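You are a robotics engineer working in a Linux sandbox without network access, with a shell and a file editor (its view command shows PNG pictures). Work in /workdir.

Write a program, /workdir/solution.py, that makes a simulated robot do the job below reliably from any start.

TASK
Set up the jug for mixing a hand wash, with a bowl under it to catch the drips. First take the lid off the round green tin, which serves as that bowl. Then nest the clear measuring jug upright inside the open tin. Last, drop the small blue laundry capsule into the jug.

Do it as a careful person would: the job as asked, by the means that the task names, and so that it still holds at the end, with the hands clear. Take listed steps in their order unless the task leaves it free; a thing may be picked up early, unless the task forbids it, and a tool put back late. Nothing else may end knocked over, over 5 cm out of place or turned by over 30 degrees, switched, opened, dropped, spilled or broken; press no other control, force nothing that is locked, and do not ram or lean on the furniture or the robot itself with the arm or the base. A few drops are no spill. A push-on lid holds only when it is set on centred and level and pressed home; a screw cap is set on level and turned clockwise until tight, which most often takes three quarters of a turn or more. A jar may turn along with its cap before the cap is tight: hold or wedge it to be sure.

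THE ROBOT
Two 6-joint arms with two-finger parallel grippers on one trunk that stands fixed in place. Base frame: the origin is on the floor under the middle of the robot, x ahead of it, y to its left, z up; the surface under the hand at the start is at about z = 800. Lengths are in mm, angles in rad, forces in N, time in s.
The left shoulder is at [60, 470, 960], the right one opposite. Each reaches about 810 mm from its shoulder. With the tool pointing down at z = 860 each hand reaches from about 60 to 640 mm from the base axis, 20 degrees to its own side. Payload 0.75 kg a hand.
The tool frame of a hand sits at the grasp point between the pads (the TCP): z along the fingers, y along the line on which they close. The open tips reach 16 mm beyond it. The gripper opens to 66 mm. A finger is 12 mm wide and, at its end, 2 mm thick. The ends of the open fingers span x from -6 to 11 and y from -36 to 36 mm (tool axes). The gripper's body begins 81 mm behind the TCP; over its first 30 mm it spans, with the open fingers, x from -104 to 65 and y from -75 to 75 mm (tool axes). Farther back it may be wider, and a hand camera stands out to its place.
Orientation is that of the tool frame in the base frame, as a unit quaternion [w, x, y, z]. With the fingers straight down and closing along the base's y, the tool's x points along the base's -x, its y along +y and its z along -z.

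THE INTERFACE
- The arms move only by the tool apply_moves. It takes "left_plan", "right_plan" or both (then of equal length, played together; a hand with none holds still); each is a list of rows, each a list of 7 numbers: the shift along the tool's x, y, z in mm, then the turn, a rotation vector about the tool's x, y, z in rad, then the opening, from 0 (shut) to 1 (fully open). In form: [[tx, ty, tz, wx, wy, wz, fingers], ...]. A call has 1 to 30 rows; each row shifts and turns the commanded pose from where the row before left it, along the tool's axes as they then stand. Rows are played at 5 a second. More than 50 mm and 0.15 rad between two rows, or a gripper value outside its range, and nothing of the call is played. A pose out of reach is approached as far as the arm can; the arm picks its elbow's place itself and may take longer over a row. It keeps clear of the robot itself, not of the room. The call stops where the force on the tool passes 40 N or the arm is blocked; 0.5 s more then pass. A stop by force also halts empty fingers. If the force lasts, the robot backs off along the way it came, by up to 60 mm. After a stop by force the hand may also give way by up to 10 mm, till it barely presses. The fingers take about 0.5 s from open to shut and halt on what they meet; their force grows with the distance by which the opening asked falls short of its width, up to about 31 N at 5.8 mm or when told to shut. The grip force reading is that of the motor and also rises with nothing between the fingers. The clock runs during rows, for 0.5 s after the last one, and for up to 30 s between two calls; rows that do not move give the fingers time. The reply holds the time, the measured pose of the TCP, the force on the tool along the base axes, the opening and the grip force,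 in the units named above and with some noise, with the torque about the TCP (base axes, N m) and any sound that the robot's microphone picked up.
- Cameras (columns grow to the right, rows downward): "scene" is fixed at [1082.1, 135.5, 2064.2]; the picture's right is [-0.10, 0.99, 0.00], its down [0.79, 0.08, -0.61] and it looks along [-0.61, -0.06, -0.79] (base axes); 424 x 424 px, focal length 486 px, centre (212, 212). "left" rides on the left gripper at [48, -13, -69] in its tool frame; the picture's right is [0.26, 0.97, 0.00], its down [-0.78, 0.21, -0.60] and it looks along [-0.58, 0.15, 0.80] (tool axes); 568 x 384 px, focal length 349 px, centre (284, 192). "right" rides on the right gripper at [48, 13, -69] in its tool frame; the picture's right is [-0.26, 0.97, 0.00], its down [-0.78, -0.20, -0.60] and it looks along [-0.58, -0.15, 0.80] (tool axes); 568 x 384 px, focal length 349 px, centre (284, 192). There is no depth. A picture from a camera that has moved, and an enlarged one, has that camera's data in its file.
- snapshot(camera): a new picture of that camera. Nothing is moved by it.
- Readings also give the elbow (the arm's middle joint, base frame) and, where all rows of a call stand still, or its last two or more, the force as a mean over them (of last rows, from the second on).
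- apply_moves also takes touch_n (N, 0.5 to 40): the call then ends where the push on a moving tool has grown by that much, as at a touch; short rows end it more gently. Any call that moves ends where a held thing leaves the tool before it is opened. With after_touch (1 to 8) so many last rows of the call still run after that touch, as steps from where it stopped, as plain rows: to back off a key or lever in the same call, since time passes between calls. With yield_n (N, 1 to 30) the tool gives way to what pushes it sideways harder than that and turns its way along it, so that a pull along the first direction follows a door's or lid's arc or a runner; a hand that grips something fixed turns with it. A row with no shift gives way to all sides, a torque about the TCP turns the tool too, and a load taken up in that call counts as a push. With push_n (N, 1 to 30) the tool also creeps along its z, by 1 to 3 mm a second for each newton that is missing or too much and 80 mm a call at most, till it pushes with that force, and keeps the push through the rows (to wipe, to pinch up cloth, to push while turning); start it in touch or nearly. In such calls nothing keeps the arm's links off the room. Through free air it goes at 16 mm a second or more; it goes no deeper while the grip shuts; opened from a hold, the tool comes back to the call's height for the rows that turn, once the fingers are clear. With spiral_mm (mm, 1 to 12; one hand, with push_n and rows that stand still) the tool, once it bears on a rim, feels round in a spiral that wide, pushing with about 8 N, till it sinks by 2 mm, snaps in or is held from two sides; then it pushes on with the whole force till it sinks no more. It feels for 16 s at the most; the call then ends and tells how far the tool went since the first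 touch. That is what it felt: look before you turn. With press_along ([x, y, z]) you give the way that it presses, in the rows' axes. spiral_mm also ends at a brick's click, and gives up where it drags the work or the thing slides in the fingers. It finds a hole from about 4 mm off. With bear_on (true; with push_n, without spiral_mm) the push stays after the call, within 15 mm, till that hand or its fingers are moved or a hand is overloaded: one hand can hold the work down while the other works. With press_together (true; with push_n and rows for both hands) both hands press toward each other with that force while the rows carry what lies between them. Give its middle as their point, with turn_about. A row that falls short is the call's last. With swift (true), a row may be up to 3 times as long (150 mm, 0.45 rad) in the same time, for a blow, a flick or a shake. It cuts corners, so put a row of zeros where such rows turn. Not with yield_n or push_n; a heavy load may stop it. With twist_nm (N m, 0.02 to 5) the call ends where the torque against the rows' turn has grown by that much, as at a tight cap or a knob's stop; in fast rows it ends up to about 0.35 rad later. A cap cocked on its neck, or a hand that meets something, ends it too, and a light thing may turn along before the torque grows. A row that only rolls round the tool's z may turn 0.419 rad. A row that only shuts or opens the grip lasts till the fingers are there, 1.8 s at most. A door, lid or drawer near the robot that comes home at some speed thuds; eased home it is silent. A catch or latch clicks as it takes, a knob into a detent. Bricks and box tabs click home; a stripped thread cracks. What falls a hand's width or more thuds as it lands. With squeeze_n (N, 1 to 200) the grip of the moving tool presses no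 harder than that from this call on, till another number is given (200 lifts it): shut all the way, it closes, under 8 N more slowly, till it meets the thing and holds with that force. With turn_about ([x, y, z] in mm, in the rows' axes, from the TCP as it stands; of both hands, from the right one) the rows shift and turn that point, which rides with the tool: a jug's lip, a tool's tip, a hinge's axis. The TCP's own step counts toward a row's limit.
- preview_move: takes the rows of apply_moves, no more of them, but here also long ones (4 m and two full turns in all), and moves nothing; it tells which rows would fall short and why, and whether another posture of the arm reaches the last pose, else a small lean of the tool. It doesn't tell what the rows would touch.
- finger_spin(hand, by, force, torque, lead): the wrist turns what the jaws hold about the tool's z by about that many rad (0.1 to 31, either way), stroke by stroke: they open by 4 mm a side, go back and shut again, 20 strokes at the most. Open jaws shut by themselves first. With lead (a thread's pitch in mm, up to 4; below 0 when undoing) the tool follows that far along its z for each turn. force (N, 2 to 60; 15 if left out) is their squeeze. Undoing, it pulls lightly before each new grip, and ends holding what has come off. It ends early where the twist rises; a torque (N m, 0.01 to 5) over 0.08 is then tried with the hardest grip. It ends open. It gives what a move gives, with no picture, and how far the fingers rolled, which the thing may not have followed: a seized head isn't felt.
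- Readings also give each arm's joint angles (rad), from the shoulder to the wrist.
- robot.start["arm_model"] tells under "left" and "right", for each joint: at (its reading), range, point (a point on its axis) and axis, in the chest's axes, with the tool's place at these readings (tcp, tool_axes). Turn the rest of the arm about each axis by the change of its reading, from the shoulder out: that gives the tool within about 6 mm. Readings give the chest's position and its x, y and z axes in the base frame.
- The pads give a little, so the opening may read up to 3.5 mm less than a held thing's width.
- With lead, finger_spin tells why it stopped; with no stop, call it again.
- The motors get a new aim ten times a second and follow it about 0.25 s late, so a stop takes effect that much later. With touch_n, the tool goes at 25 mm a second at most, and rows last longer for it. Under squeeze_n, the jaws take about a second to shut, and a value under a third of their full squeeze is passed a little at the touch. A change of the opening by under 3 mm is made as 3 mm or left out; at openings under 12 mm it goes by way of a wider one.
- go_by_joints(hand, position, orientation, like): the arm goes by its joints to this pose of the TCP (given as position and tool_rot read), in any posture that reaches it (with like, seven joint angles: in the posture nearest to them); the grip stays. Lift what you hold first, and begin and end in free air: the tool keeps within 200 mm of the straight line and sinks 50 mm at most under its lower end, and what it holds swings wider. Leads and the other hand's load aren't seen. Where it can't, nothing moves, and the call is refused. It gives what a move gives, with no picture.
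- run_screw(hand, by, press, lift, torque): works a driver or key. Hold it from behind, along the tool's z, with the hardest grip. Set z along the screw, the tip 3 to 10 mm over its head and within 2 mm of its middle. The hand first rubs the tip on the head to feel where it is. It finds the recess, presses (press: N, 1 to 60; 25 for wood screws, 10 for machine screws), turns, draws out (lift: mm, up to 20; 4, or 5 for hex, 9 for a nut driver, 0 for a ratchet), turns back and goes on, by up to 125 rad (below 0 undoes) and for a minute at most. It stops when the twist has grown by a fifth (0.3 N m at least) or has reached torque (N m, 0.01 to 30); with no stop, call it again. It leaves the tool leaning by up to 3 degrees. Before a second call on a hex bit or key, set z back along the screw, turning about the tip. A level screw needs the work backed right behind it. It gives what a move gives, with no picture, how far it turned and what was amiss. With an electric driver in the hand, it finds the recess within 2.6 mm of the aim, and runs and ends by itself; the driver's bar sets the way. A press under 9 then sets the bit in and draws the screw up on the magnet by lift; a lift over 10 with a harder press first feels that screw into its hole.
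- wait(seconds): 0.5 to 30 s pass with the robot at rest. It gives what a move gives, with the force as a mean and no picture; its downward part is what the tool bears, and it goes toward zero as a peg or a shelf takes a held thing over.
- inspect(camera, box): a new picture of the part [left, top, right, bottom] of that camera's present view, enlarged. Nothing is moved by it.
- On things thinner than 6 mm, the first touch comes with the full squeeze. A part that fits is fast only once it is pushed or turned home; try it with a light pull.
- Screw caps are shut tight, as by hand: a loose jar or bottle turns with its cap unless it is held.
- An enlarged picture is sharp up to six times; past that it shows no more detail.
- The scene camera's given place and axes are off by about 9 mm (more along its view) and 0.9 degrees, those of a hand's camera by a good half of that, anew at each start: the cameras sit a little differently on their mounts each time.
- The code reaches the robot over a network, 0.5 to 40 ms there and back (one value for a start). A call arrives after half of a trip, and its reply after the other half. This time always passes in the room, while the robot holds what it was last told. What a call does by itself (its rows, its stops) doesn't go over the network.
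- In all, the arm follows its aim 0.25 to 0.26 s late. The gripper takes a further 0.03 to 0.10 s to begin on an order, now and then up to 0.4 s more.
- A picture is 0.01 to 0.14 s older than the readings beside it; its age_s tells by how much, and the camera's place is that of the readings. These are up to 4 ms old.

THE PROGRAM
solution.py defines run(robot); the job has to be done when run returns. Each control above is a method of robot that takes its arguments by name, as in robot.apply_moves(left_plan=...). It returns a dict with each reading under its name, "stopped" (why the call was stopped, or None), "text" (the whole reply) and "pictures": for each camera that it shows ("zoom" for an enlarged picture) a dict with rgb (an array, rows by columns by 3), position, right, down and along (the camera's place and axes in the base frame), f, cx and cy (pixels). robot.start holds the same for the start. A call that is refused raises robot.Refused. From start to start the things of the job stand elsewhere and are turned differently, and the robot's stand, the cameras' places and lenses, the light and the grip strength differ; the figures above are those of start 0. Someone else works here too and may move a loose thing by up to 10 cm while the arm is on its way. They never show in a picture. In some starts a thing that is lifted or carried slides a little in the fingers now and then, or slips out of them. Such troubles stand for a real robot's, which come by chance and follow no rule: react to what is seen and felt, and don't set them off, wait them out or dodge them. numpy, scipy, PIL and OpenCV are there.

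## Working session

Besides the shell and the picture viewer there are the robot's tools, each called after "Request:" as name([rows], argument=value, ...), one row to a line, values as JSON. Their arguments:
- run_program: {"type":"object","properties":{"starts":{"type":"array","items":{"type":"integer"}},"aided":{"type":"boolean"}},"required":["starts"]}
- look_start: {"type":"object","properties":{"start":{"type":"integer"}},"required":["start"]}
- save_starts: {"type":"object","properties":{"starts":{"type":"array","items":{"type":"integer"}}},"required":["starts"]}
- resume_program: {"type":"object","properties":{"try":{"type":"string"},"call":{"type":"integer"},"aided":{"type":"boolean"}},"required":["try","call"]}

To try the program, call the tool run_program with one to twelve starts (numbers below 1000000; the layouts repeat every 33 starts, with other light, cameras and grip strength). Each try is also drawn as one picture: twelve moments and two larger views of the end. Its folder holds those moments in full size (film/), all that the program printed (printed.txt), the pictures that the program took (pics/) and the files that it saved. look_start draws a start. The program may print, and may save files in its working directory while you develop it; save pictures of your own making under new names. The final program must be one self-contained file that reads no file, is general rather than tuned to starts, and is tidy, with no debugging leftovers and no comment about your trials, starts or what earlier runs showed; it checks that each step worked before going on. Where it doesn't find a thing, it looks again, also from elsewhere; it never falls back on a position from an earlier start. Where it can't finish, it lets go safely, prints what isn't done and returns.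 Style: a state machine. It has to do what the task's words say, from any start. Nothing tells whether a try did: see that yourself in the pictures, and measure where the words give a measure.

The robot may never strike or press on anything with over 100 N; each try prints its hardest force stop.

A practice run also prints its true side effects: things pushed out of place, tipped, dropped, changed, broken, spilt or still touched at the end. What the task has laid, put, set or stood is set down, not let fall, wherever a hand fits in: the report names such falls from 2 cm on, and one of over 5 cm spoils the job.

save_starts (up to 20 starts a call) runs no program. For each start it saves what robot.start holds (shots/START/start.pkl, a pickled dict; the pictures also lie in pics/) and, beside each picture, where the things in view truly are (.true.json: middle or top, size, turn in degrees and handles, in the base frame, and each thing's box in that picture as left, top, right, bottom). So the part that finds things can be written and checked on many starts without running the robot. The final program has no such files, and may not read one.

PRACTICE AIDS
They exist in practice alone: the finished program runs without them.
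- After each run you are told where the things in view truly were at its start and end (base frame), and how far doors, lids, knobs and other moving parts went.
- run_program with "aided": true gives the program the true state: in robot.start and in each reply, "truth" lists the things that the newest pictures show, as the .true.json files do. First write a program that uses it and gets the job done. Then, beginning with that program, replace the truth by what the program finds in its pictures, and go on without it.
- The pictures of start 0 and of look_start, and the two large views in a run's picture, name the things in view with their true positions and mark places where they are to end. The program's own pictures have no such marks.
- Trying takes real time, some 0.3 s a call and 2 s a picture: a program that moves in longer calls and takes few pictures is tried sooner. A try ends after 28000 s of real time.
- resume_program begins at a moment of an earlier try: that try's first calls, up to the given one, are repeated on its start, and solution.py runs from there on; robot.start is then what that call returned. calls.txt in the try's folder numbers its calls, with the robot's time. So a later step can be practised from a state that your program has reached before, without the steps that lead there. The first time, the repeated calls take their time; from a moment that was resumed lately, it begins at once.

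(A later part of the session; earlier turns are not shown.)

```bash
cd /workdir && wc -l src/*.py && cat src/00_head.py src/10_arm.py
```

```text
  125 src/00_head.py
  150 src/10_arm.py
  227 src/30_vision.py
  141 src/35_shapes.py
  126 src/37_things.py
  100 src/40_hand.py
   67 src/45_paths.py
  154 src/50_plans.py
  170 src/60_bench.py
  165 src/70_errand.py
  173 src/80_job.py
 1598 total
"""Open the green tin, nest the measuring jug in it and drop the capsule into the jug.

The job is a state machine (class Job). Its SURVEY state looks at the table and
chooses the next step from what it sees, so every step is checked before the
next one begins, and a step that was disturbed is done again.

The arms' readings are good to a few millimetres but off by some degrees, so
things are found by fitting their known shapes to pictures, and every grasp is
steered by the hand's own camera. Lengths are in mm, angles in rad, forces in N.
"""
from collections import Counter
from copy import copy
from dataclasses import dataclass, field, replace
from enum import Enum, auto
from functools import partial

import cv2
import numpy as np
from scipy.spatial.transform import Rotation

UP = np.array([0.0, 0.0, 1.0])
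SIDES = ("left", "right")


class Setback(Exception):
    """A step did not work; the table is surveyed anew."""


# ---------------------------------------------------------------- geometry

def norm(v):
    return np.linalg.norm(v, axis=-1)


def unit(v):
    return v / np.maximum(norm(v), 1e-9)[..., None]


def flat(v):
    """The horizontal part of a vector."""
    return v * (1.0, 1.0, 0.0)


def wrap(angle):
    return (angle + np.pi) % (2 * np.pi) - np.pi


def heading(angle):
    """Horizontal unit vectors at these angles from the base's x."""
    return np.stack([np.cos(angle), np.sin(angle), np.zeros_like(angle)], -1)


def bearing(v):
    return np.arctan2(v[..., 1], v[..., 0])


def about(axis, angle):
    """Rotation matrices about the x (0), y (1) or z (2) axis."""
    i, j = (axis + 1) % 3, (axis + 2) % 3
    m = np.zeros(np.shape(angle) + (3, 3))
    m[..., axis, axis] = 1.0
    m[..., i, i] = m[..., j, j] = np.cos(angle)
    m[..., j, i] = np.sin(angle)
    m[..., i, j] = -np.sin(angle)
    return m


def turn(vector):
    return Rotation.from_rotvec(vector).as_matrix()


def turn_vector(matrix):
    return Rotation.from_matrix(matrix).as_rotvec()


def swing(a, b):
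    """The smallest rotation that takes direction a to direction b."""
    axis = np.cross(unit(a), unit(b))
    return turn(unit(axis) * np.arctan2(norm(axis), unit(a) @ unit(b)))


def tool_axes(yaw, lean=0.0, roll=0.0):
    """A tool that points down, its camera looking toward yaw.

    The fingers lean toward yaw by lean, and to the left of it by roll.
    """
    return about(2, yaw) @ about(0, roll) @ about(1, np.pi - np.asarray(lean))


@dataclass(frozen=True)
class Pose:
    """A position with axes, or an array of them."""
    position: np.ndarray
    axes: np.ndarray = field(default_factory=lambda: np.eye(3))

    def __matmul__(self, other):
        return Pose(self.apply(other.position), self.axes @ other.axes)

    def __getitem__(self, index):
        return Pose(self.position[index], self.axes[index])

    def apply(self, points):
        return self.position + (self.axes @ np.asarray(points)[..., None])[..., 0]

    def inverse(self):
        return Pose(np.zeros(3), np.swapaxes(self.axes, -1, -2)) @ Pose(-self.position)

    def shifted(self, shift):
        return Pose(self.position + shift, self.axes)

    def turned(self, rotation):
        return Pose(self.position, rotation @ self.axes)

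    @property
    def yaw(self):
        return bearing(self.axes[..., 0])

    @property
    def tilt(self):
        return np.arccos(np.clip(self.axes[..., 2, 2], -1, 1))


def grid(*ranges):
    """All combinations of these values, as one flat array for each range."""
    return [a.ravel() for a in np.meshgrid(*ranges, indexing="ij")]


# ---------------------------------------------------------------- arms

FULL_GAP = 66.0
TIP_LENGTH = 16.0
ROW_SHIFT, ROW_TURN, ROWS_PER_CALL = 48.0, 0.145, 30
STRETCH_RESERVE = 22.0      # near full stretch, friction reads as a large force
JOINT_RESERVE = 0.15


class Link:
    """The robot's controls, with the newest readings kept at hand."""

    def __init__(self, robot):
        self.robot = robot
        self.readings = robot.start

    def apply_moves(self, **arguments):
        self.readings = self.robot.apply_moves(**arguments)
        return self.readings["stopped"]

    def picture(self, camera):
        return self.robot.snapshot(camera=camera)["pictures"][camera]


class Arm:
    """Kinematics and moves of one arm, as its motors read them.

    Its six angles are the waist's bearing, the upper arm's slant from the
    vertical, the elbow's bend and the wrist's roll, bend and roll.
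    """

    def __init__(self, link, side):
        self.link, self.side = link, side
        start = link.robot.start
        model = start["arm_model"][side]
        points = np.array(model["point"] + [model["tcp"]]) + start["chest position"]
        self.shoulder = points[1]
        self.upper, self.fore, self.last = norm(np.diff(points[[1, 3, 5, 7]], axis=0))
        self.reach = self.upper + self.fore - STRETCH_RESERVE
        self.limits = np.array(model["range"])[[0, 1, 3, 4, 5, 6]]
        self.limits[1] += self.angles_for(Pose(points[7], np.array(model["tool_axes"]).T))[1] - model["at"][1]
        self.limits[4, 0] = 0.15
        self.opening = 1.0
        self.lead = np.zeros(6)     # by how much the command is ahead of each joint

    @property
    def reading(self):
        w, x, y, z = self.link.readings[self.side + "_tool_rot"]
        return Pose(np.array(self.link.readings[self.side + "_position"]),
                    Rotation.from_quat([x, y, z, w]).as_matrix())

    @property
    def angles(self):
        return self.angles_for(self.reading)

    @property
    def gap(self):
        return self.link.readings[self.side + "_finger_gap"]

    @property
    def force(self):
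        return np.array(self.link.readings[self.side + "_contact_force"])

    def angles_for(self, reading):
        """The angles at which the tool's pose reads like this, with the elbow up."""
        line = reading.position - self.last * reading.axes[..., 2] - self.shoulder
        a, b = self.upper, self.fore
        c = np.clip(norm(line), 20.0, a + b - 0.01)
        waist = bearing(line)
        slant = (np.arctan2(norm(flat(line)), line[..., 2])
                 - np.arccos((a * a + c * c - b * b) / (2 * a * c)))
        bend = np.arccos((c * c - a * a - b * b) / (2 * a * b))
        m = about(1, -slant - bend) @ about(2, -waist) @ reading.axes
        return np.stack([waist, slant, bend, np.arctan2(m[..., 1, 2], m[..., 0, 2]),
                         np.arccos(np.clip(m[..., 2, 2], -1, 1)),
                         np.arctan2(m[..., 2, 1], -m[..., 2, 0])], -1)

    @staticmethod
    def forearm_axes(q):
        return about(2, q[..., 0]) @ about(1, q[..., 1] + q[..., 2]) @ about(2, q[..., 3])

    def elbow(self, q):
        return self.shoulder + self.upper * (about(2, q[..., 0]) @ about(1, q[..., 1]))[..., 2]

    def wrist(self, q):
        return self.elbow(q) + self.fore * self.forearm_axes(q)[..., 2]

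    def reading_at(self, q):
        axes = self.forearm_axes(q) @ about(1, q[..., 4]) @ about(2, q[..., 5])
        return Pose(self.wrist(q) + self.last * axes[..., 2], axes)

    def stretch(self, q):
        return norm(self.wrist(q) - self.shoulder)

    def reaches(self, q, slack=0.0):
        """Whether the arm takes these angles; slack (0 to 1) spends that part of its reserve."""
        reserve = JOINT_RESERVE * (1 - slack)
        inside = (q > self.limits[:, 0] + reserve) & (q < self.limits[:, 1] - reserve)
        line = self.wrist(q) - self.shoulder
        return (inside.all(-1) & (norm(flat(line)) > 150 - 40 * slack)
                & (norm(line) < self.reach + (STRETCH_RESERVE - 3) * slack))

    def friction_lead(self, q, direction):
        """How far the command has to be ahead for the joints to move this way."""
        lever = norm(flat(self.wrist(q) - self.shoulder))
        forward = np.array([0.003, 0.010, 0.008, 0.004, 0.005, 0.002])
        backward = np.array([0.003, 0.00006 * lever, 0.009, 0.004, 0.005, 0.002])
        return np.where(direction > 0, forward, -backward)

    def follow(self, path):
        """Go through these angles, one row each."""
        q, lead, steps = self.angles, self.lead, []
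        for aim in path:
            command, step = q + lead, aim - q
            lack = self.friction_lead(aim, step) - lead
            rate = np.maximum((lack * step > 0) * abs(step) / 0.003, norm(step) / 0.5)
            q, lead = aim, lead + np.minimum(rate, 1) * lack
            steps.append((self.rows(command, q + lead), q + lead))
        while steps:
            rows = []
            while steps and len(rows) < ROWS_PER_CALL - 4:
                more, command = steps.pop(0)
                rows += more
            self.play(rows, command)

    def push(self, shift):
        """Shift the command, whether or not the tool can follow."""
        before = self.angles + self.lead
        after = self.angles_for(self.reading_at(before).shifted(shift))
        self.play(self.rows(before, after), after)

    def grip(self, gap, rows=2, **options):
        self.opening = float(np.clip(gap / FULL_GAP, 0, 1))
        self.play([[0, 0, 0, 0, 0, 0, self.opening]] * rows, self.angles + self.lead, **options)

    def rows(self, start, end):
        """The fewest rows that take the command from one set of angles to another."""
        change = self.reading_at(start).inverse() @ self.reading_at(end)
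        shift, twist = change.position, turn_vector(change.axes)
        n = int(max(norm(shift) / ROW_SHIFT, norm(twist) / ROW_TURN)) + 1
        return [[float(v) for v in (*(turn(-twist * i / n) @ shift / n), *(twist / n), self.opening)]
                for i in range(n)]

    def play(self, rows, command, **options):
        stopped = self.link.apply_moves(**{self.side + "_plan": rows}, **options)
        self.lead = np.zeros(6) if stopped else np.clip(command - self.angles, -0.08, 0.08)
        if stopped:
            raise Setback(f"the {self.side} arm stopped: {stopped}")
```

```bash
cd /workdir && cat src/30_vision.py src/35_shapes.py
```

```text
# ---------------------------------------------------------------- pictures

@dataclass(frozen=True)
class Edge:
    """A kind of outline: its colour channel, its profile and a contrast that counts as clear."""
    channel: str
    profile: str        # "fall" or "rise" from the inside outward, "ridge", or "any" of these
    contrast: float


GREEN_INSIDE = Edge("green", "fall", 0.10)
GREEN_OUTSIDE = Edge("green", "rise", 0.10)
BLUE_INSIDE = Edge("blue", "fall", 0.15)
HAZE_INSIDE = Edge("light", "fall", 0.06)
DARK_INSIDE = Edge("light", "rise", 0.15)
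THIN_LINE = Edge("light", "ridge", 0.05)
METAL_RIM = Edge("light", "any", 0.15)
ORIENTATIONS = 16


class View:
    """A picture with its camera's pose; valid marks the pixels that no arm hides."""

    def __init__(self, picture, pose=None):
        self.rgb = picture["rgb"]
        self.pose = pose or given_pose(picture)
        self.f = picture["f"]
        self.centre = np.array([picture["cx"], picture["cy"]]) - 0.5
        self.size = np.array(self.rgb.shape[1::-1])
        self.valid = np.ones(self.rgb.shape[:2], np.uint8)
        r, g, b = cv2.split(cv2.GaussianBlur(self.rgb.astype(np.float32), (0, 0), 0.7))
        blue = np.maximum(np.minimum(g - r, 0.7 * (b - r) + b - g), 0) / (g + 20)
        highlight = cv2.getStructuringElement(cv2.MORPH_ELLIPSE, (15, 15))
        self.channels = {"light": np.log((r + g + b) / 3 + 30),
                         "green": np.maximum(g - np.maximum(r, b), 0) / (g + 20),
                         "blue": cv2.morphologyEx(blue, cv2.MORPH_CLOSE, highlight)}
        self.maps = {}

    def project(self, points):
        local = (points - self.pose.position) @ self.pose.axes
        return self.centre + self.f * local[..., :2] / np.maximum(local[..., 2:], 3.0)

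    def scale(self, point):
        """Pixels per millimetre at a point."""
        return self.f / max((point - self.pose.position) @ self.pose.axes[:, 2], 30.0)

    def on_level(self, pixels, z):
        """Where the rays through these pixels meet a level plane."""
        slopes = (pixels - self.centre) / self.f
        rays = slopes @ self.pose.axes[:, :2].T + self.pose.axes[:, 2]
        return self.pose.position + rays * (z - self.pose.position[2]) / np.minimum(rays[..., 2:], -0.02)

    def sees(self, pixels):
        inside = ((pixels > 2) & (pixels < self.size - 3)).all(-1)
        u, v = np.moveaxis(np.where(inside[..., None], pixels + 0.5, 0).astype(np.int32), -1, 0)
        return inside & (self.valid[v, u] > 0)

    def hide(self, points, margin):
        """Mark the convex outline of these points as hidden."""
        hull = cv2.convexHull(np.clip(self.project(points), -2e4, 2e4).astype(np.int32))
        cv2.fillConvexPoly(self.valid, hull, 0)
        cv2.polylines(self.valid, [hull], True, 0, 2 * margin + 1)

    def sample(self, channel, pixels):
        rows = pixels.reshape(len(pixels), -1, 2).astype(np.float32)
        return cv2.remap(self.channels[channel], rows, None, cv2.INTER_LINEAR,
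                         borderMode=cv2.BORDER_REPLICATE).reshape(pixels.shape[:-1])

    def edge_maps(self, edge, width, tolerance):
        """For each outward direction, how clear such an edge is within tolerance of each pixel."""
        key = (edge, width, tolerance)
        if key not in self.maps:
            u, v = np.meshgrid(*[np.arange(-width - 7, width + 8, dtype=np.float32)] * 2)
            disc = cv2.getStructuringElement(cv2.MORPH_ELLIPSE, (2 * tolerance + 1,) * 2)
            maps = np.empty((ORIENTATIONS, *self.valid.shape), np.float32)
            for i in range(ORIENTATIONS // 2):
                c, s, _ = heading(2 * np.pi * i / ORIENTATIONS)
                bands = []
                for shift in (-width, 0, width):
                    kernel = np.exp(-(u * c + v * s - shift) ** 2 / 0.8 - (v * c - u * s) ** 2 / 12)
                    bands.append(cv2.filter2D(self.channels[edge.channel], -1, kernel / kernel.sum()))
                for j, ordered in ((i, bands), (i + ORIENTATIONS // 2, bands[::-1])):
                    maps[j] = cv2.dilate(clearness(edge_strength(edge, *ordered)), disc)
            self.maps[key] = maps
        return self.maps[key]


def given_pose(picture):
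    axes = np.stack([picture[name] for name in ("right", "down", "along")], -1)
    return Pose(np.array(picture["position"], float), Rotation.from_matrix(axes).as_matrix())


def edge_strength(edge, inner, middle, outer):
    fall = inner - outer
    ridge = middle - (inner + outer) / 2
    if edge.profile == "ridge":
        strength = ridge - 0.3 * abs(fall)
    elif edge.profile == "any":
        strength = np.maximum(abs(fall), 2 * ridge + 0.5 * abs(fall))
    else:
        strength = fall if edge.profile == "fall" else -fall
    return np.maximum(strength, 0) / edge.contrast


def clearness(strength):
    return strength ** 2 / (strength ** 2 + 0.5)


# ---------------------------------------------------------------- fitting shapes

@dataclass
class Curve:
    """Points of an outline in a thing's own axes; seen from the eye it runs anticlockwise."""
    edge: Edge
    points: np.ndarray
    tangents: np.ndarray
    weight: object = 1.0        # of each point; 0 where the thing hides it


@dataclass
class Sighting:
    """A fitted pose, the clear part of the outline in view, and the part of it in view."""
    pose: Pose
    support: float
    seen: float
    covariance: np.ndarray

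    @property
    def merit(self):
        return self.support * min(self.seen + 0.3, 1)


def trace(view, curve, position, axes):
    """A curve's points in the base frame, their pixels and the outward normals there."""
    points = curve.points @ axes.T + position[..., None, :]
    pixels = view.project(points)
    along = unit(view.project(points + curve.tangents @ axes.T) - pixels)
    return points, pixels, along[..., ::-1] * (-1, 1)


def edge_width(view, curve, points):
    """Half the width, in pixels, over which this curve's profile is read."""
    if curve.edge.profile != "ridge":
        return 2
    return int(np.clip(round(1.5 * view.scale(points.reshape(-1, 3).mean(0))), 2, 6))


def scores(view, shape, positions, axes, tolerance):
    """How well a shape's outline meets the picture's edges at each of these positions."""
    total, weights, whole = 0.0, 0.0, 0.0
    for curve in shape((view.pose.position - positions) @ axes):
        points, pixels, normals = trace(view, curve, positions, axes)
        seen = view.sees(pixels)
        u, v = np.moveaxis(np.where(seen[..., None], pixels + 0.5, 0).astype(np.int32), -1, 0)
        bins = np.round(bearing(normals) * ORIENTATIONS / (2 * np.pi)).astype(np.int32) % ORIENTATIONS
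        maps = view.edge_maps(curve.edge, edge_width(view, curve, points), tolerance)
        total = total + (maps[bins, v, u] * seen * curve.weight).sum(-1)
        weights = weights + (seen * curve.weight).sum(-1)
        whole = whole + (np.ones(seen.shape) * curve.weight).sum(-1)
    return total / (weights + 0.25 * (whole - weights))


def search(view, shape, guess, radius, heights=(0.0,), count=3):
    """The most promising distinct positions of a shape within a radius of a guessed pose."""
    scale = view.scale(guess.position + 60 * UP)
    step = max(radius / 36, 2.5 / scale)
    ticks = np.arange(-radius, radius + step, step)
    grid = np.stack(np.meshgrid(ticks, ticks, heights), -1).reshape(-1, 3)
    positions = guess.position + grid[norm(grid[:, :2]) <= radius + step]
    score = scores(view, shape, positions, guess.axes, int(np.clip(0.55 * step * scale + 0.3, 1, 6)))
    return [Pose(p, guess.axes) for p in peaks(positions, score, count, 14.0)]


def peaks(positions, score, count, spacing):
    found = []
    while len(found) < count and score.max() > 0:
        found.append(positions[np.argmax(score)])
        score = np.where(norm(flat(positions - found[-1])) < spacing, 0, score)
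    return found


def nearest_edges(view, curve, pose, spread):
    """For a curve's points: offset to the best edge along the normal, its clearness, and Jacobian."""
    points, pixels, normals = trace(view, curve, pose.position, pose.axes)
    width = edge_width(view, curve, points)
    reach = np.ceil(2.5 * spread)
    offsets = np.arange(-reach - width, reach + width + 0.25, 0.5)
    across = pixels[:, None] + offsets[:, None] * normals[:, None]
    along = (normals[:, ::-1] * (1, -1))[:, None]
    profile = np.mean([view.sample(curve.edge.channel, across + k * along)
                       for k in (-3, -1.5, 0, 1.5, 3)], 0)
    k = 2 * width
    strength = edge_strength(curve.edge, profile[:, :-2 * k], profile[:, k:-k], profile[:, 2 * k:])
    offsets = offsets[k + 1:-k - 1]
    before, here, after = strength[:, :-2], strength[:, 1:-1], strength[:, 2:]
    merit = (here >= before) * (here >= after) * clearness(here) * here ** 0.3
    best = np.argmax(merit * np.exp(-0.5 * (offsets / (1.3 * spread)) ** 2), 1)
    found = clearness(here[np.arange(len(best)), best]) * (merit.max(1) > 0)
    gradient = np.stack([((view.project(points + 0.1 * e) - pixels) * normals).sum(-1) / 0.1
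                         for e in np.eye(3)], -1)
    jacobian = np.hstack([gradient, np.cross(points - pose.position, gradient)])
    weight = curve.weight * np.ones(len(points))
    return offsets[best], found, jacobian, weight * view.sees(pixels), weight


def fit(view, shape, pose, sigma, prior=None, spreads=(10, 8, 6, 6, 4, 4, 2.5, 2.5, 1.5, 1.5)):
    """Pull a shape onto the picture's edges; sigma is the leeway about the prior (shift, turn)."""
    prior = prior or pose
    stiffness = np.diag(1 / np.square(sigma))
    for spread in spreads:
        curves = shape(pose.inverse().apply(view.pose.position))
        offset, found, jacobian, seen, weight = map(
            np.concatenate, zip(*(nearest_edges(view, c, pose, spread) for c in curves)))
        noise = np.hypot(0.8, 0.25 * norm(jacobian[:, :3]))
        pull = np.r_[prior.position - pose.position, turn_vector(prior.axes @ pose.axes.T)]
        step = np.zeros(6)
        for _ in range(4):
            misfit = (offset - jacobian @ step) / np.maximum(0.5 * spread, noise)
            trust = seen * found / (1 + misfit ** 2) / noise ** 2
            normal = (jacobian.T * trust) @ jacobian + stiffness
            step = np.linalg.solve(normal, (jacobian.T * trust) @ offset + stiffness @ pull)
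        pose = Pose(pose.position + step[:3], turn(step[3:]) @ pose.axes)
    close = np.exp(-((offset - jacobian @ step) / (2 * noise)) ** 4)
    return Sighting(pose, float((seen * found * close).sum() / max(seen.sum(), 1.0)),
                    float(seen.sum() / weight.sum()), np.linalg.inv(normal))


# ---------------------------------------------------------------- the things' shapes
# A shape gives the curves that an eye at a place in the thing's own axes sees. The origin
# is the middle of the thing's foot; the jug's x points to its handle.

TABLE = 800.0
TIN_RADIUS, TIN_HEIGHT, TIN_FLOOR = 73.3, 60.0, 4.0
LID_RADIUS, LID_EDGE, LID_HEIGHT, LID_SEAT = 75.6, 12.5, 17.0, 46.0
KNOB_RADIUS, KNOB_HEIGHT = 10.1, 29.7
JUG_RIM, JUG_FOOT, JUG_HEIGHT = 58.8, 49.0, 144.0
SPOUT_LENGTH, SPOUT_ANGLE = 11.6, 0.31
HANDLE_WIDTH, HANDLE_HEIGHT, HANDLE_REACH = 20.4, 134.0, 100.0
CAPSULE_HALF, CAPSULE_ROUNDING = np.array([21.4, 18.8, 10.2]), 8.5


def ring(count):
    return (np.arange(count) + 0.5) * 2 * np.pi / count


def circle(edge, radius, z, angles, weight=1.0):
    radial = heading(angles)
    points = radial * np.asarray(radius)[..., None] + UP * np.asarray(z)[..., None]
    return Curve(edge, points, np.cross(UP, radial), weight)


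def facing_limit(eye, low, high):
    """Cosine of the angle from the eye's bearing up to which a cone's wall faces it."""
    radius = low[0] + (high[0] - low[0]) * (eye[..., 2] - low[1]) / (high[1] - low[1])
    return (radius / np.maximum(norm(eye[..., :2]), 1e-6))[..., None]


def facing(eye, low, high, angles):
    return np.cos(angles - bearing(eye)[..., None]) > facing_limit(eye, low, high)


def cone_sides(edge, eye, low, high, count, weight=1.0):
    """The two straight sides of a cone between rings given as (radius, z)."""
    limit = facing_limit(eye, low, high)
    sign = np.repeat([1.0, -1.0], count)
    s = np.tile(np.linspace(0.1, 0.85, count), 2)[:, None]
    radial = heading(bearing(eye)[..., None] + sign * np.arccos(np.clip(limit, -1, 1)))
    foot, top = radial * low[0] + UP * low[1], radial * high[0] + UP * high[1]
    return Curve(edge, foot + s * (top - foot), sign[:, None] * unit(top - foot), weight * (limit < 0.75))


def cone_ends(edge, eye, low, high, count, weight=1.0):
    """The round parts of a cone's outline: its foot in front, its top behind."""
    front = facing(eye, low, high, ring(count))
    return circle(edge, np.where(front, low[0], high[0]), np.where(front, low[1], high[1]),
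                  ring(count), weight)


def knob_outline(eye):
    return cone_ends(GREEN_OUTSIDE, eye, (KNOB_RADIUS, KNOB_HEIGHT - 1), (KNOB_RADIUS, KNOB_HEIGHT + 1), 16, 0.7)


def lid_shape(eye):
    return [cone_ends(GREEN_INSIDE, eye, (LID_RADIUS, 0), (LID_RADIUS, LID_EDGE), 56), knob_outline(eye)]


def seated_lid_shape(eye):
    """The lid with the tin under it."""
    low, high = (TIN_RADIUS, -LID_SEAT), (LID_RADIUS, LID_EDGE)
    return [cone_ends(GREEN_INSIDE, eye, low, high, 56), cone_sides(GREEN_INSIDE, eye, low, high, 3),
            knob_outline(eye)]


def through_mouth(eye, points):
    """Whether points inside the tin are seen through its mouth."""
    rays = eye[..., None, :] - points
    return norm(flat(points + rays * (TIN_HEIGHT - points[..., 2:]) / rays[..., 2:])) < TIN_RADIUS - 3


def open_tin_shape(eye):
    angles = ring(56)
    wall = facing(eye, (TIN_RADIUS + 30, 0), (TIN_RADIUS + 30, 1), angles)
    floor = circle(THIN_LINE, TIN_RADIUS - 1.2, TIN_FLOOR, angles)
    return [circle(METAL_RIM, TIN_RADIUS, TIN_HEIGHT, angles, 1.0 * ~wall),
            circle(GREEN_OUTSIDE, TIN_RADIUS, TIN_HEIGHT - 1.6, angles, 1.0 * wall),
            circle(GREEN_INSIDE, TIN_RADIUS, 0.0, angles, 1.0 * wall),
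            replace(floor, weight=0.5 * through_mouth(eye, floor.points))]


def jug_rim(angles):
    spout = SPOUT_LENGTH * np.exp(-(wrap(angles - np.pi) / SPOUT_ANGLE) ** 2)
    return heading(angles) * (JUG_RIM + spout)[:, None] + UP * JUG_HEIGHT


def jug_body(eye):
    return [circle(HAZE_INSIDE, JUG_FOOT, 2.0, ring(28)),
            cone_sides(HAZE_INSIDE, eye, (JUG_FOOT, 0), (JUG_RIM, JUG_HEIGHT), 5, 0.5)]


def round_jug_shape(eye):
    """The jug without what tells its yaw."""
    return [circle(THIN_LINE, JUG_RIM, JUG_HEIGHT, ring(56))] + jug_body(eye)


def jug_shape(eye):
    rim = jug_rim(ring(64))
    side = np.repeat([1.0, -1.0], 4)
    handle = np.c_[np.tile([64, 71, 78, 85], 2), side * HANDLE_WIDTH / 2, np.full(8, HANDLE_HEIGHT)]
    return [Curve(THIN_LINE, rim, unit(jug_rim(ring(64) + 0.01) - rim)),
            Curve(HAZE_INSIDE, handle, side[:, None] * (-1.0, 0, 0))] + jug_body(eye)


def round_box_shape(half, eye):
    radius = 1.1 * half[:2].mean()
    return [cone_ends(BLUE_INSIDE, eye, (radius, 6.0), (radius, 2 * half[2] - 6), 20)]


def box_shape(half, eye):
    """The outline of a box with rounded edges."""
    slide = np.tile([-0.8, -0.4, 0, 0.4, 0.8, 1, 1, 1], 4)[:, None]
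    face = np.repeat(np.arange(4), 8) * np.pi / 2
    outward = heading(face + np.tile([0, 0, 0, 0, 0, 1, 2, 3], 4) * np.pi / 8)
    core = half - CAPSULE_ROUNDING
    waist = (heading(face) + slide * heading(face + np.pi / 2)) * core + UP * half[2]
    tangents = np.cross(UP, outward)
    normals = unit(np.cross(tangents, eye[..., None, :] - waist - CAPSULE_ROUNDING * outward))
    points = waist + CAPSULE_ROUNDING * normals + UP * core * np.sign(normals)
    return [Curve(BLUE_INSIDE, points, tangents)]


def held_shape(shape, grasp, eye):
    """A shape in the axes of the tool that holds it."""
    return [replace(curve, points=(curve.points - grasp.position) @ grasp.axes,
                    tangents=curve.tangents @ grasp.axes) for curve in shape(grasp.apply(eye))]


def fingers_shape(gap, camera):
    """The outline of the fingers, in tool axes that are shifted to the hand's camera."""
    back = np.linspace(3, 42, 14)[:, None]
    outer, inner = np.array([0.196, 0.469, -1.0]), np.array([-0.372, 0.105, -1.0])
    tip = np.array([0, gap / 2 + 0.17, TIP_LENGTH])
    lines = [((7.77, 0.88, 0) + back[:12] * outer, -outer), ((-2.25, 0, 0) + back * inner, inner),
             (np.linspace((-0.75, 0, 0), (6.25, 0, 0), 5), np.array([-1.0, 0, 0]))]
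    curves = [Curve(DARK_INSIDE, (tip + points) * (1, sign, 1) - camera, sign * tangent * (1, sign, 1))
              for sign in (1, -1) for points, tangent in lines]
    return lambda eye: curves
```

```bash
cd /workdir && cat src/37_things.py src/40_hand.py
```

```text
# ---------------------------------------------------------------- things

def beads(count, radius, z, size):
    """A level ring of spheres."""
    return np.c_[radius * heading(ring(count)) + z * UP, np.full(count, size)]


@dataclass(frozen=True, eq=False)
class Kind:
    """What a thing looks like, and spheres along its edges that stand for its bulk."""
    name: str
    spheres: np.ndarray
    shape: object
    round_shape: object = None      # the same from all sides, for things whose yaw matters
    yaws: object = ()
    foot: float = 0.0               # height of its foot above the table
    least_support: float = 0.62
    slant: float = 0.0              # of the line of sight that shows it best

    @property
    def radius(self):
        return (norm(self.spheres[:, :2]) + self.spheres[:, 3]).max()

    @property
    def height(self):
        return (self.spheres[:, 2] + self.spheres[:, 3]).max()


def capsule_kind(half):
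    """The capsule with these half sizes, the last of them upright."""
    corners = np.stack(grid((-1, 1), (-1, 1), 1), -1) * (half - 9) + half * UP
    return Kind("capsule", np.c_[corners, np.full(4, 10.0)], partial(box_shape, half),
                partial(round_box_shape, half), ring(24)[:12])


LID = Kind("lid", np.vstack([beads(20, LID_RADIUS - 8, 8, 8), beads(6, 35, 8, 8), (0, 0, 23, 11)]), lid_shape)
SEATED_LID = replace(LID, shape=seated_lid_shape, foot=LID_SEAT)
TIN = Kind("tin", beads(28, TIN_RADIUS - 3, TIN_HEIGHT - 3, 4), open_tin_shape, slant=0.5)
JUG = Kind("jug", np.vstack([np.c_[jug_rim(ring(30)), np.full(30, 2.0)], beads(14, JUG_FOOT - 3, 3, 3),
                             [(74, 0, 130, 10), (91, 0, 128, 10), (92, 0, 86, 10), (92, 0, 44, 10)]]),
           jug_shape, round_jug_shape, ring(36), least_support=0.55)
CAPSULES = tuple(capsule_kind(CAPSULE_HALF[order]) for order in ([0, 1, 2], [0, 2, 1], [1, 2, 0]))


@dataclass(frozen=True)
class Thing:
    kind: Kind
    pose: Pose

    @property
    def position(self):
        return self.pose.position

    @property
    def cylinders(self):
        """Upright cylinders (x, y, top, radius) that stand for the thing as an obstacle."""
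        radii = self.kind.spheres[:, 3:]
        return np.c_[self.pose.apply(self.kind.spheres[:, :3]) + radii * UP, radii]


def leeway(kind, tilt, spin=1e-4):
    """How freely a fit may shift, tilt and spin a thing."""
    tilt, spin = (0.02, 0.3) if kind in CAPSULES else (tilt, spin)
    return [30.0, 30.0, 10.0, tilt, tilt, spin]


def best_of(sightings, kind, least_seen=0.15):
    clear = [s for s in sightings if s.support > kind.least_support and s.seen > least_seen]
    return max(clear, key=lambda sighting: sighting.merit, default=None)


def best_guess(view, shape, poses, shifts, tolerance):
    """Of these poses with each of these shifts, the one that meets the picture best."""
    score = np.array([scores(view, shape, pose.position + shifts, pose.axes, tolerance) for pose in poses])
    i, j = np.unravel_index(np.argmax(score), score.shape)
    return poses[i].shifted(shifts[j])


def locate(view, kind, place, radius):
    """A clear sighting of a thing of unknown yaw that stands within a radius of a place."""
    guess = Pose(flat(place) + (TABLE + kind.foot) * UP)
    ticks = np.linspace(-12, 12, 11) if kind in CAPSULES else 0.0
    sightings = []
    for pose in search(view, kind.round_shape or kind.shape, guess, radius, (-9, -1, 7, 15, 23)):
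        sighting = fit(view, kind.round_shape or kind.shape, pose, leeway(kind, 0.08))
        if kind.round_shape:
            turned = [sighting.pose @ Pose(np.zeros(3), about(2, yaw)) for yaw in kind.yaws]
            pose = best_guess(view, kind.shape, turned, np.stack(grid(ticks, ticks, 0.0), -1), 1)
            sighting = fit(view, kind.shape, pose, leeway(kind, 0.08, 0.3))
        if kind in CAPSULES or -18 < sighting.pose.position[2] - guess.position[2] < 28:
            sightings.append(sighting)
    return best_of(sightings, kind, 0.25)


def track(view, thing, radius):
    """A clear sighting of a thing within a radius of where it is expected."""
    kind = thing.kind
    heights = np.linspace(-0.5, 0.5, 5) * min(radius, 30)
    guesses = [thing.pose] + search(view, kind.shape, thing.pose, radius, heights, count=2)
    sightings = [fit(view, kind.shape, pose, leeway(kind, 0.04), thing.pose) for pose in guesses]
    return best_of([s for s in sightings if norm(s.pose.position - thing.position) < radius], kind)


def track_held(view, kind, tool, grasp):
    """A clear sighting of a held thing, which may have slid and swivelled between the pads."""
    view, shape, unmoved = copy(view), partial(held_shape, kind.shape, grasp), Pose(np.zeros(3))
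    view.pose = tool.inverse() @ view.pose
    slides = np.stack(grid(np.arange(-6, 7, 2), (-1.5, 0, 1.5), np.arange(-4, 15, 2)), -1)
    swivels = [Pose(np.zeros(3), about(1, angle)) for angle in np.linspace(-0.5, 0.5, 33)]
    sightings = []
    for guess in (unmoved, best_guess(view, shape, swivels, slides, 4)):
        slip = fit(view, shape, guess, [0.5, 0.3, 0.5, 0.01, 0.03, 0.003], unmoved)
        if (abs(slip.pose.position - 6 * UP) < (10, 5, 14)).all():
            sightings.append(replace(slip, pose=tool @ slip.pose @ grasp.inverse()))
    return best_of(sightings, kind)


def blue_in(view, jug):
    """Whether something of the capsule's colour and size lies on the jug's floor, in any pose."""
    offsets = np.stack(grid(np.arange(-70, 71, 2), np.arange(-70, 71, 2), 15), -1)
    pixels = view.project(jug.pose.apply(offsets))
    blue = view.sees(pixels) & (view.sample("blue", pixels) > BLUE_INSIDE.contrast)
    inside = (blue & (norm(flat(offsets)) < JUG_FOOT)).sum()
    return 4 * inside > 450 and inside > 0.7 * blue.sum()


# ---------------------------------------------------------------- hands

# Corners of a finger in tool axes; y counts from its pad.
FINGER_CORNERS = np.array(
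    [(x, y, z) for xs, ys, z in (((-2.3, 7.8), (0, 1), 16), ((-21, 20), (24,), -36),
                                 ((-26, 25), (6, 28), -52), ((-24, 27), (7, 28), -63))
     for x in xs for y in ys], float)


def eased(steps):
    """Fractions up to 1, at most 1/steps apart, and closer at both ends."""
    n = int(steps) + (3 if steps > 1.5 else 1)
    speed = np.minimum(np.minimum(np.arange(1, n + 1), np.arange(n, 0, -1)), 3)
    return (np.cumsum(speed) / speed.sum())[:, None]


class Hand(Arm):
    """An arm with its camera. It learns by how much its wrist's joints are off their readings."""

    def __init__(self, link, side):
        super().__init__(link, side)
        self.given_mount = self.reading.inverse() @ given_pose(link.robot.start["pictures"][side])
        self.mount = self.given_mount
        self.offsets = np.zeros(3)
        self.offset_covariance = np.diag([0.04, 0.03, 0.055]) ** 2
        self.mishaps = []           # poses in which a step failed; plans avoid them

    def wrist_joints(self, q):
        """The axes of the wrist's three joints, as columns."""
        forearm = self.forearm_axes(q)
        return np.stack([forearm[..., 2], forearm[..., 1], (forearm @ about(1, q[..., 4]))[..., 2]], -1)

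    def pose(self, q):
        """The tool's true pose at these angles."""
        return self.reading_at(q).turned(turn(self.wrist_joints(q) @ self.offsets))

    def solve(self, pose):
        """The angles at which the tool truly has this pose."""
        return self.angles_for(pose.turned(turn(-self.wrist_joints(self.angles_for(pose)) @ self.offsets)))

    @property
    def tool(self):
        return self.pose(self.angles)

    def line(self, start, end, step=20.0):
        """The angles along a straight move that eases in and out."""
        shift, twist = end.position - start.position, turn_vector(end.axes @ start.axes.T)
        s = eased(max(norm(shift) / step, norm(twist) / min(0.1, step / 150)))
        return self.solve(start.shifted(s * shift).turned(turn(s * twist)))

    def arc(self, start, end, step=35.0):
        """The angles along a move in which all joints turn evenly."""
        poses = self.pose(np.linspace(start, end, 9))
        pieces = poses[:-1].inverse() @ poses[1:]
        steps = max(norm(pieces.position).sum() / step, norm(turn_vector(pieces.axes)).sum() / 0.125)
        return start + eased(steps) * (end - start)

    def move(self, pose, step=20.0):
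        path = self.line(self.tool, pose, step)
        if not self.reaches(path[-1], 1.1) or abs(np.diff(np.vstack([self.angles, path]), axis=0)).max() > 0.5:
            raise Setback(f"the {self.side} arm is at the end of its reach")
        self.follow(path)

    def calibrate(self):
        """Find where the camera sits from the outline of the fingers. Tells whether it was clear."""
        camera = Pose(self.given_mount.position)
        view = View(self.link.picture(self.side), self.given_mount)
        fingers = fit(view, fingers_shape(self.gap, camera.position), camera,
                      [4.0] * 3 + [0.006] * 3, spreads=(30, 30, 20, 12, 8, 4, 2, 2))
        if fingers.support > 0.75:
            self.mount = camera @ fingers.pose.inverse() @ self.given_mount
        return fingers.support > 0.75

    def look(self):
        picture = self.link.picture(self.side)
        tool = self.pose(self.angles_for(given_pose(picture) @ self.given_mount.inverse()))
        view = View(picture, tool @ self.mount)
        for sign in (1, -1):
            view.hide(tool.apply((FINGER_CORNERS + (0, self.gap / 2, 0)) * (1, sign, 1)), 4)
        return view

    def tool_in(self, view):
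        return view.pose @ self.mount.inverse()

    def level_by(self, view, sighting):
        """Learn from the apparent tilt of a thing, unless it truly leans; correct view and sighting."""
        tool = self.tool_in(view)
        joints = self.wrist_joints(self.solve(tool))
        tilt = turn_vector(swing(sighting.pose.axes[:, 2], UP))[:2]
        covariance = self.offset_covariance + np.eye(3) * 0.003 ** 2
        noise = 3 * sighting.covariance[3:5, 3:5] + np.eye(2) * 0.008 ** 2
        spread = joints[:2] @ covariance @ joints[:2].T + noise
        if tilt @ np.linalg.solve(spread, tilt) < 4.0 ** 2:
            gain = covariance @ joints[:2].T @ np.linalg.inv(spread)
            self.offsets = self.offsets + gain @ tilt
            self.offset_covariance = covariance - gain @ joints[:2] @ covariance
            correction = tool.turned(turn(joints @ gain @ tilt)) @ tool.inverse()
            view.pose, sighting.pose = correction @ view.pose, correction @ sighting.pose
```

```bash
cd /workdir && cat src/45_paths.py src/50_plans.py
```

```text
# ---------------------------------------------------------------- clear paths

# Spheres (x, y, z, radius) that cover the hand, in tool axes; a finger's y counts from its pad.
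BODY_SPHERES = np.array(
    [(x, y, -91, 16) for x in (-5, 13) for y in (-62, -37, -12, 12, 37, 62)]
    + [(52, 13, -85, 15), (52, -13, -85, 15), (-88, 0, -121, 28), (-60, 0, -132, 24),
       (0, 0, -125, 36), (0, 0, -165, 34), (0, 0, -200, 36)], float)
FINGER_SPHERES = np.array(
    [(2.5, 1, 10, 5), (2.5, 4, -4, 8), (-4, 9, -20, 10), (9, 9, -20, 10), (-10, 14, -38, 13),
     (13, 14, -38, 13), (-14, 16, -57, 15), (17, 16, -57, 15)], float)
PATH_CLEARANCE = 30.0
SMALL_THINGS = (0.0, 0.0, TABLE + 45, 3000.0)       # a layer in which anything may lie
ALL_THINGS = (0.0, 0.0, TABLE + 150, 3000.0)


def hand_spheres(gap):
    finger = FINGER_SPHERES + (0, gap / 2, 0, 0)
    return np.vstack([BODY_SPHERES, finger, finger * (1, -1, 1, 1)])


def cylinder_gap(centres, radii, cylinders):
    """Least distance from spheres to upright cylinders (x, y, top, radius)."""
    x, y, z = np.moveaxis(centres, -1, 0).astype(np.float32, order="C")
    least = np.full(x.shape, np.inf, np.float32)
    for cx, cy, top, radius in np.asarray(cylinders, np.float32):
        beside, above = np.sqrt((x - cx) ** 2 + (y - cy) ** 2) - radius, z - top
        outside = np.sqrt(np.maximum(beside, 0) ** 2 + np.maximum(above, 0) ** 2)
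        least = np.minimum(least, outside + np.minimum(np.maximum(beside, above), 0))
    return (least - radii).min(-1)


def clearance(hand, q, riding, cylinders):
    """For rows of angles, the room between cylinders and an arm with spheres riding on its tool."""
    elbow, wrist = hand.elbow(q)[:, None], hand.wrist(q)[:, None]
    s = np.linspace(0, 1, 8, endpoint=False)[:, None]
    centres = [hand.pose(q)[:, None].apply(riding[:, :3]),
               elbow + s * (wrist - elbow), elbow + s[:5] * (hand.shoulder - elbow)]
    return cylinder_gap(np.hstack(centres), np.r_[riding[:, 3], np.full(8, 32.0), np.full(5, 45.0)], cylinders)


def ascent(hand, pose, height, step):
    """Angles from a pose straight up to a height, drawing in only where the reach demands it."""
    start, rise = hand.solve(pose), height - pose.position[2]
    if rise < 1:
        return start[None]
    shifts = eased(rise / step) * rise * UP
    lines = hand.wrist(start) + shifts - hand.shoulder
    most = np.sqrt(np.maximum(max(hand.reach, hand.stretch(start)) ** 2 - lines[:, 2] ** 2, 150.0 ** 2))
    shifts -= unit(flat(lines)) * np.maximum(norm(flat(lines)) - most, 0)[:, None]
    return np.vstack([start, hand.solve(Pose(pose.position + shifts, np.tile(pose.axes, (len(shifts), 1, 1))))])


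def route(hand, start, end, cylinders, riding, step=35.0):
    """Angles that lead from pose to pose over the things in the way, and the least room on it."""
    options = []
    for height in min(start.position[2], end.position[2]) + np.arange(0, 281, 35):
        up, down = ascent(hand, start, height, 0.7 * step), ascent(hand, end, height, 0.7 * step)[::-1]
        across = hand.arc(up[-1], down[0], step)
        path = np.vstack([up, across, down[1:]])
        room = clearance(hand, path, riding, cylinders)
        between = room[len(up) - 1:len(up) + len(across)].min()
        if between >= PATH_CLEARANCE:
            return path[1:], room.min()
        options.append((between + room.min(), path[1:], room.min()))
    return max(options, key=lambda option: option[0])[1:]


# ---------------------------------------------------------------- planning

PAD_X = 2.5                 # the pads' middle lies this far along the tool's x
CARRY_HEIGHT = 78.0         # of a carried thing's foot above the table
HAND_CLEARANCE = 12.0
DROP_GAP = 50.0
HOVER = 60.0                # the last stretch down to a grasp is steered by the camera


@dataclass(frozen=True)
class Grip:
    """The ways to hold a kind of thing."""
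    grasps: Pose            # of the tool, in the thing's axes
    costs: np.ndarray
    open_gap: float
    held_gaps: tuple        # the opening reads between these while it is held
    squeeze: float
    tolerance: tuple        # of the aim: along the pads, across them and in height


def pinch(contact, axes, depth):
    """Tool poses that have a point between the pads, at this depth along the tool's z."""
    return Pose(contact - axes @ (PAD_X, 0, depth), axes)


def knob_grip():
    yaw, lean = grid(ring(24), np.linspace(-0.6, 0.45, 8))
    return Grip(pinch(KNOB_HEIGHT * UP, tool_axes(yaw, lean), 6.0), 4 * (lean + 0.1) ** 2,
                56.0, (14.0, 24.0), 200.0, (3.0, 4.0, 3.0))


def rim_grip():
    """A pinch of the jug's wall, away from its handle and its spout."""
    away = np.linspace(0.6, 2.35, 11)
    azimuth, side, lean = grid(np.r_[away, -away], (1.0, -1.0), np.linspace(-0.9, 0.3, 13))
    taper = (JUG_RIM - JUG_FOOT) / JUG_HEIGHT
    contact = heading(azimuth) * (JUG_RIM - 16 * taper) + (JUG_HEIGHT - 16) * UP
    grasps = pinch(contact, tool_axes(azimuth - side * np.pi / 2, lean, -side * taper), 5.0)
    costs = np.where(lean > -0.2, 10, 3) * (lean + 0.2) ** 2 + 0.6 * (abs(azimuth) - 1.6) ** 2
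    return Grip(grasps, costs, 44.0, (0.8, 9.0), 200.0, (6.0, 3.0, 4.0))


def capsule_grip(kind):
    yaw, lean = grid(ring(32) - np.pi / 32, np.linspace(-0.9, 0.3, 9))
    costs = 2.5 * (lean + 0.1) ** 2 + 0.25 * wrap(4 * yaw) ** 2 + 0.2 * np.sin(yaw) ** 2
    grasps = pinch(0.45 * kind.height * UP, tool_axes(yaw, lean), 9.5)
    return Grip(grasps, costs, 60.0, (10.0, 52.0), 8.0, (4.0, 5.0, 3.0))


GRIPS = {LID: knob_grip(), SEATED_LID: knob_grip(), JUG: rim_grip(),
         **{kind: capsule_grip(kind) for kind in CAPSULES}}


@dataclass(frozen=True)
class Plan:
    """Which hand takes a thing how, and the pose in which the thing is to be let go."""
    hand: Hand
    thing: Thing
    grasp: Pose
    goal: Pose
    cost: float

    @property
    def grip(self):
        return GRIPS[self.thing.kind]


def cheapest(plans):
    return min(filter(None, plans), key=lambda plan: plan.cost, default=None)


def effort(hand, tools, rise, gap, cylinders, slack):
    """What it costs a hand to take these poses and rise from them; infinite where it can't."""
    low, high = hand.solve(tools), hand.solve(tools.shifted(rise * UP))
    able = hand.reaches(low, slack) & hand.reaches(high, slack)
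    q = low[able]
    room = np.minimum(clearance(hand, q, hand_spheres(gap), cylinders),
                      clearance(hand, q, BODY_SPHERES, [(0, 0, TABLE + 5, 3000)]))
    strain = np.maximum(hand.stretch(high[able]) - hand.reach + 50, 0) / 50
    twist = np.maximum(abs(q[:, 5]) - 2.5, 0) + np.maximum(abs(q[:, 3]) - 0.8, 0)
    costs = np.full(len(able), np.inf)
    costs[able] = np.where(room < HAND_CLEARANCE * (1 - 0.7 * slack), np.inf,
                           strain ** 2 + twist + 3 * np.maximum(1 - room / 45, 0) ** 2)
    for tool in hand.mishaps:
        alike = (tools.axes * tool.axes).sum((-1, -2)) > 1 + 2 * np.cos(0.6)
        costs += 2 * (alike & (norm(flat(tools.position - tool.position)) < 40))
    return costs


def picking_costs(hand, thing, cylinders, rise, slack):
    grip = GRIPS[thing.kind]
    return grip.costs + effort(hand, thing.pose @ grip.grasps, rise, grip.open_gap, cylinders, slack)


def ranked(costs, count):
    return np.argsort(costs)[:min(np.isfinite(costs).sum(), count)]


def carried(pose):
    return Pose(flat(pose.position) + (TABLE + CARRY_HEIGHT) * UP, pose.axes)


def loaded_spheres(kind, grasp):
    """The spheres of a hand that holds a thing."""
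    load = np.c_[grasp.inverse().apply(kind.spheres[:, :3]), kind.spheres[:, 3]]
    return np.vstack([hand_spheres(np.mean(GRIPS[kind].held_gaps)), load])


def can_carry(plan, cylinders):
    """Whether the hand can take the thing straight to its goal."""
    path = plan.hand.line(carried(plan.thing.pose) @ plan.grasp, carried(plan.goal) @ plan.grasp)
    riding = loaded_spheres(plan.thing.kind, plan.grasp)
    return (abs(np.diff(path, axis=0)).max(initial=0) < 0.3 and plan.hand.reaches(path, 0.95).all()
            and clearance(plan.hand, path, riding, cylinders).min() > HAND_CLEARANCE)


def plan_move(hand, thing, spot, cylinders, slack, goal_costs=lambda goals: 0.0):
    """The best way for a hand to stand a thing upright on a spot."""
    grip = GRIPS[thing.kind]
    if norm(spot - hand.shoulder) > hand.reach + hand.last:
        return None
    picking = picking_costs(hand, thing, cylinders, max(TABLE + CARRY_HEIGHT - thing.position[2], HOVER), slack)
    index, extra = grid(ranked(picking, 200), np.linspace(-1.2, 1.2, 9))
    if len(index) == 0:
        return None
    swept = bearing(spot - hand.shoulder) - bearing(thing.position - hand.shoulder) + extra
    goals = Pose(np.tile(spot, (len(index), 1)), about(2, thing.pose.yaw + swept))
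    costs = (picking[index] + 0.3 * swept ** 2 + goal_costs(goals)
             + effort(hand, goals @ grip.grasps[index], CARRY_HEIGHT, grip.open_gap, cylinders, slack))
    plans = (Plan(hand, thing, grip.grasps[index[i]], goals[i], costs[i]) for i in ranked(costs, 12))
    return next((plan for plan in plans if can_carry(plan, cylinders)), None)


def drop_pose(hand, jug, slack):
    """The best pose of the tool in the jug's mouth, and its cost."""
    yaw, lean, depth = grid(ring(24), np.linspace(-0.9, 0.15, 8), (25.0, 15.0, 5.0, -8.0))
    tools = jug.pose @ pinch((JUG_HEIGHT - depth)[:, None] * UP, tool_axes(yaw, lean), 9.5)
    costs = ((lean + 0.15) ** 2 + 0.06 * (25 - depth) + 0.05 * hand.solve(tools)[:, 5] ** 2
             + effort(hand, tools, HOVER, DROP_GAP, jug.cylinders, slack))
    return tools[np.argmin(costs)], costs.min()


def plan_drop(hand, capsule, jug, cylinders, slack):
    """The best way for a hand to bring the capsule into the jug's mouth."""
    grip = GRIPS[capsule.kind]
    tool, cost = drop_pose(hand, jug, slack)
    costs = cost + picking_costs(hand, capsule, cylinders, HOVER, slack)
    for i in ranked(costs, 10):
        start, end = (capsule.pose @ grip.grasps[i]).shifted(20 * UP), tool.shifted(HOVER * UP)
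        if route(hand, start, end, cylinders, hand_spheres(grip.open_gap))[1] > HAND_CLEARANCE * (1 - 0.7 * slack):
            return Plan(hand, capsule, grip.grasps[i], tool @ grip.grasps[i].inverse(), costs[i])
    return None
```

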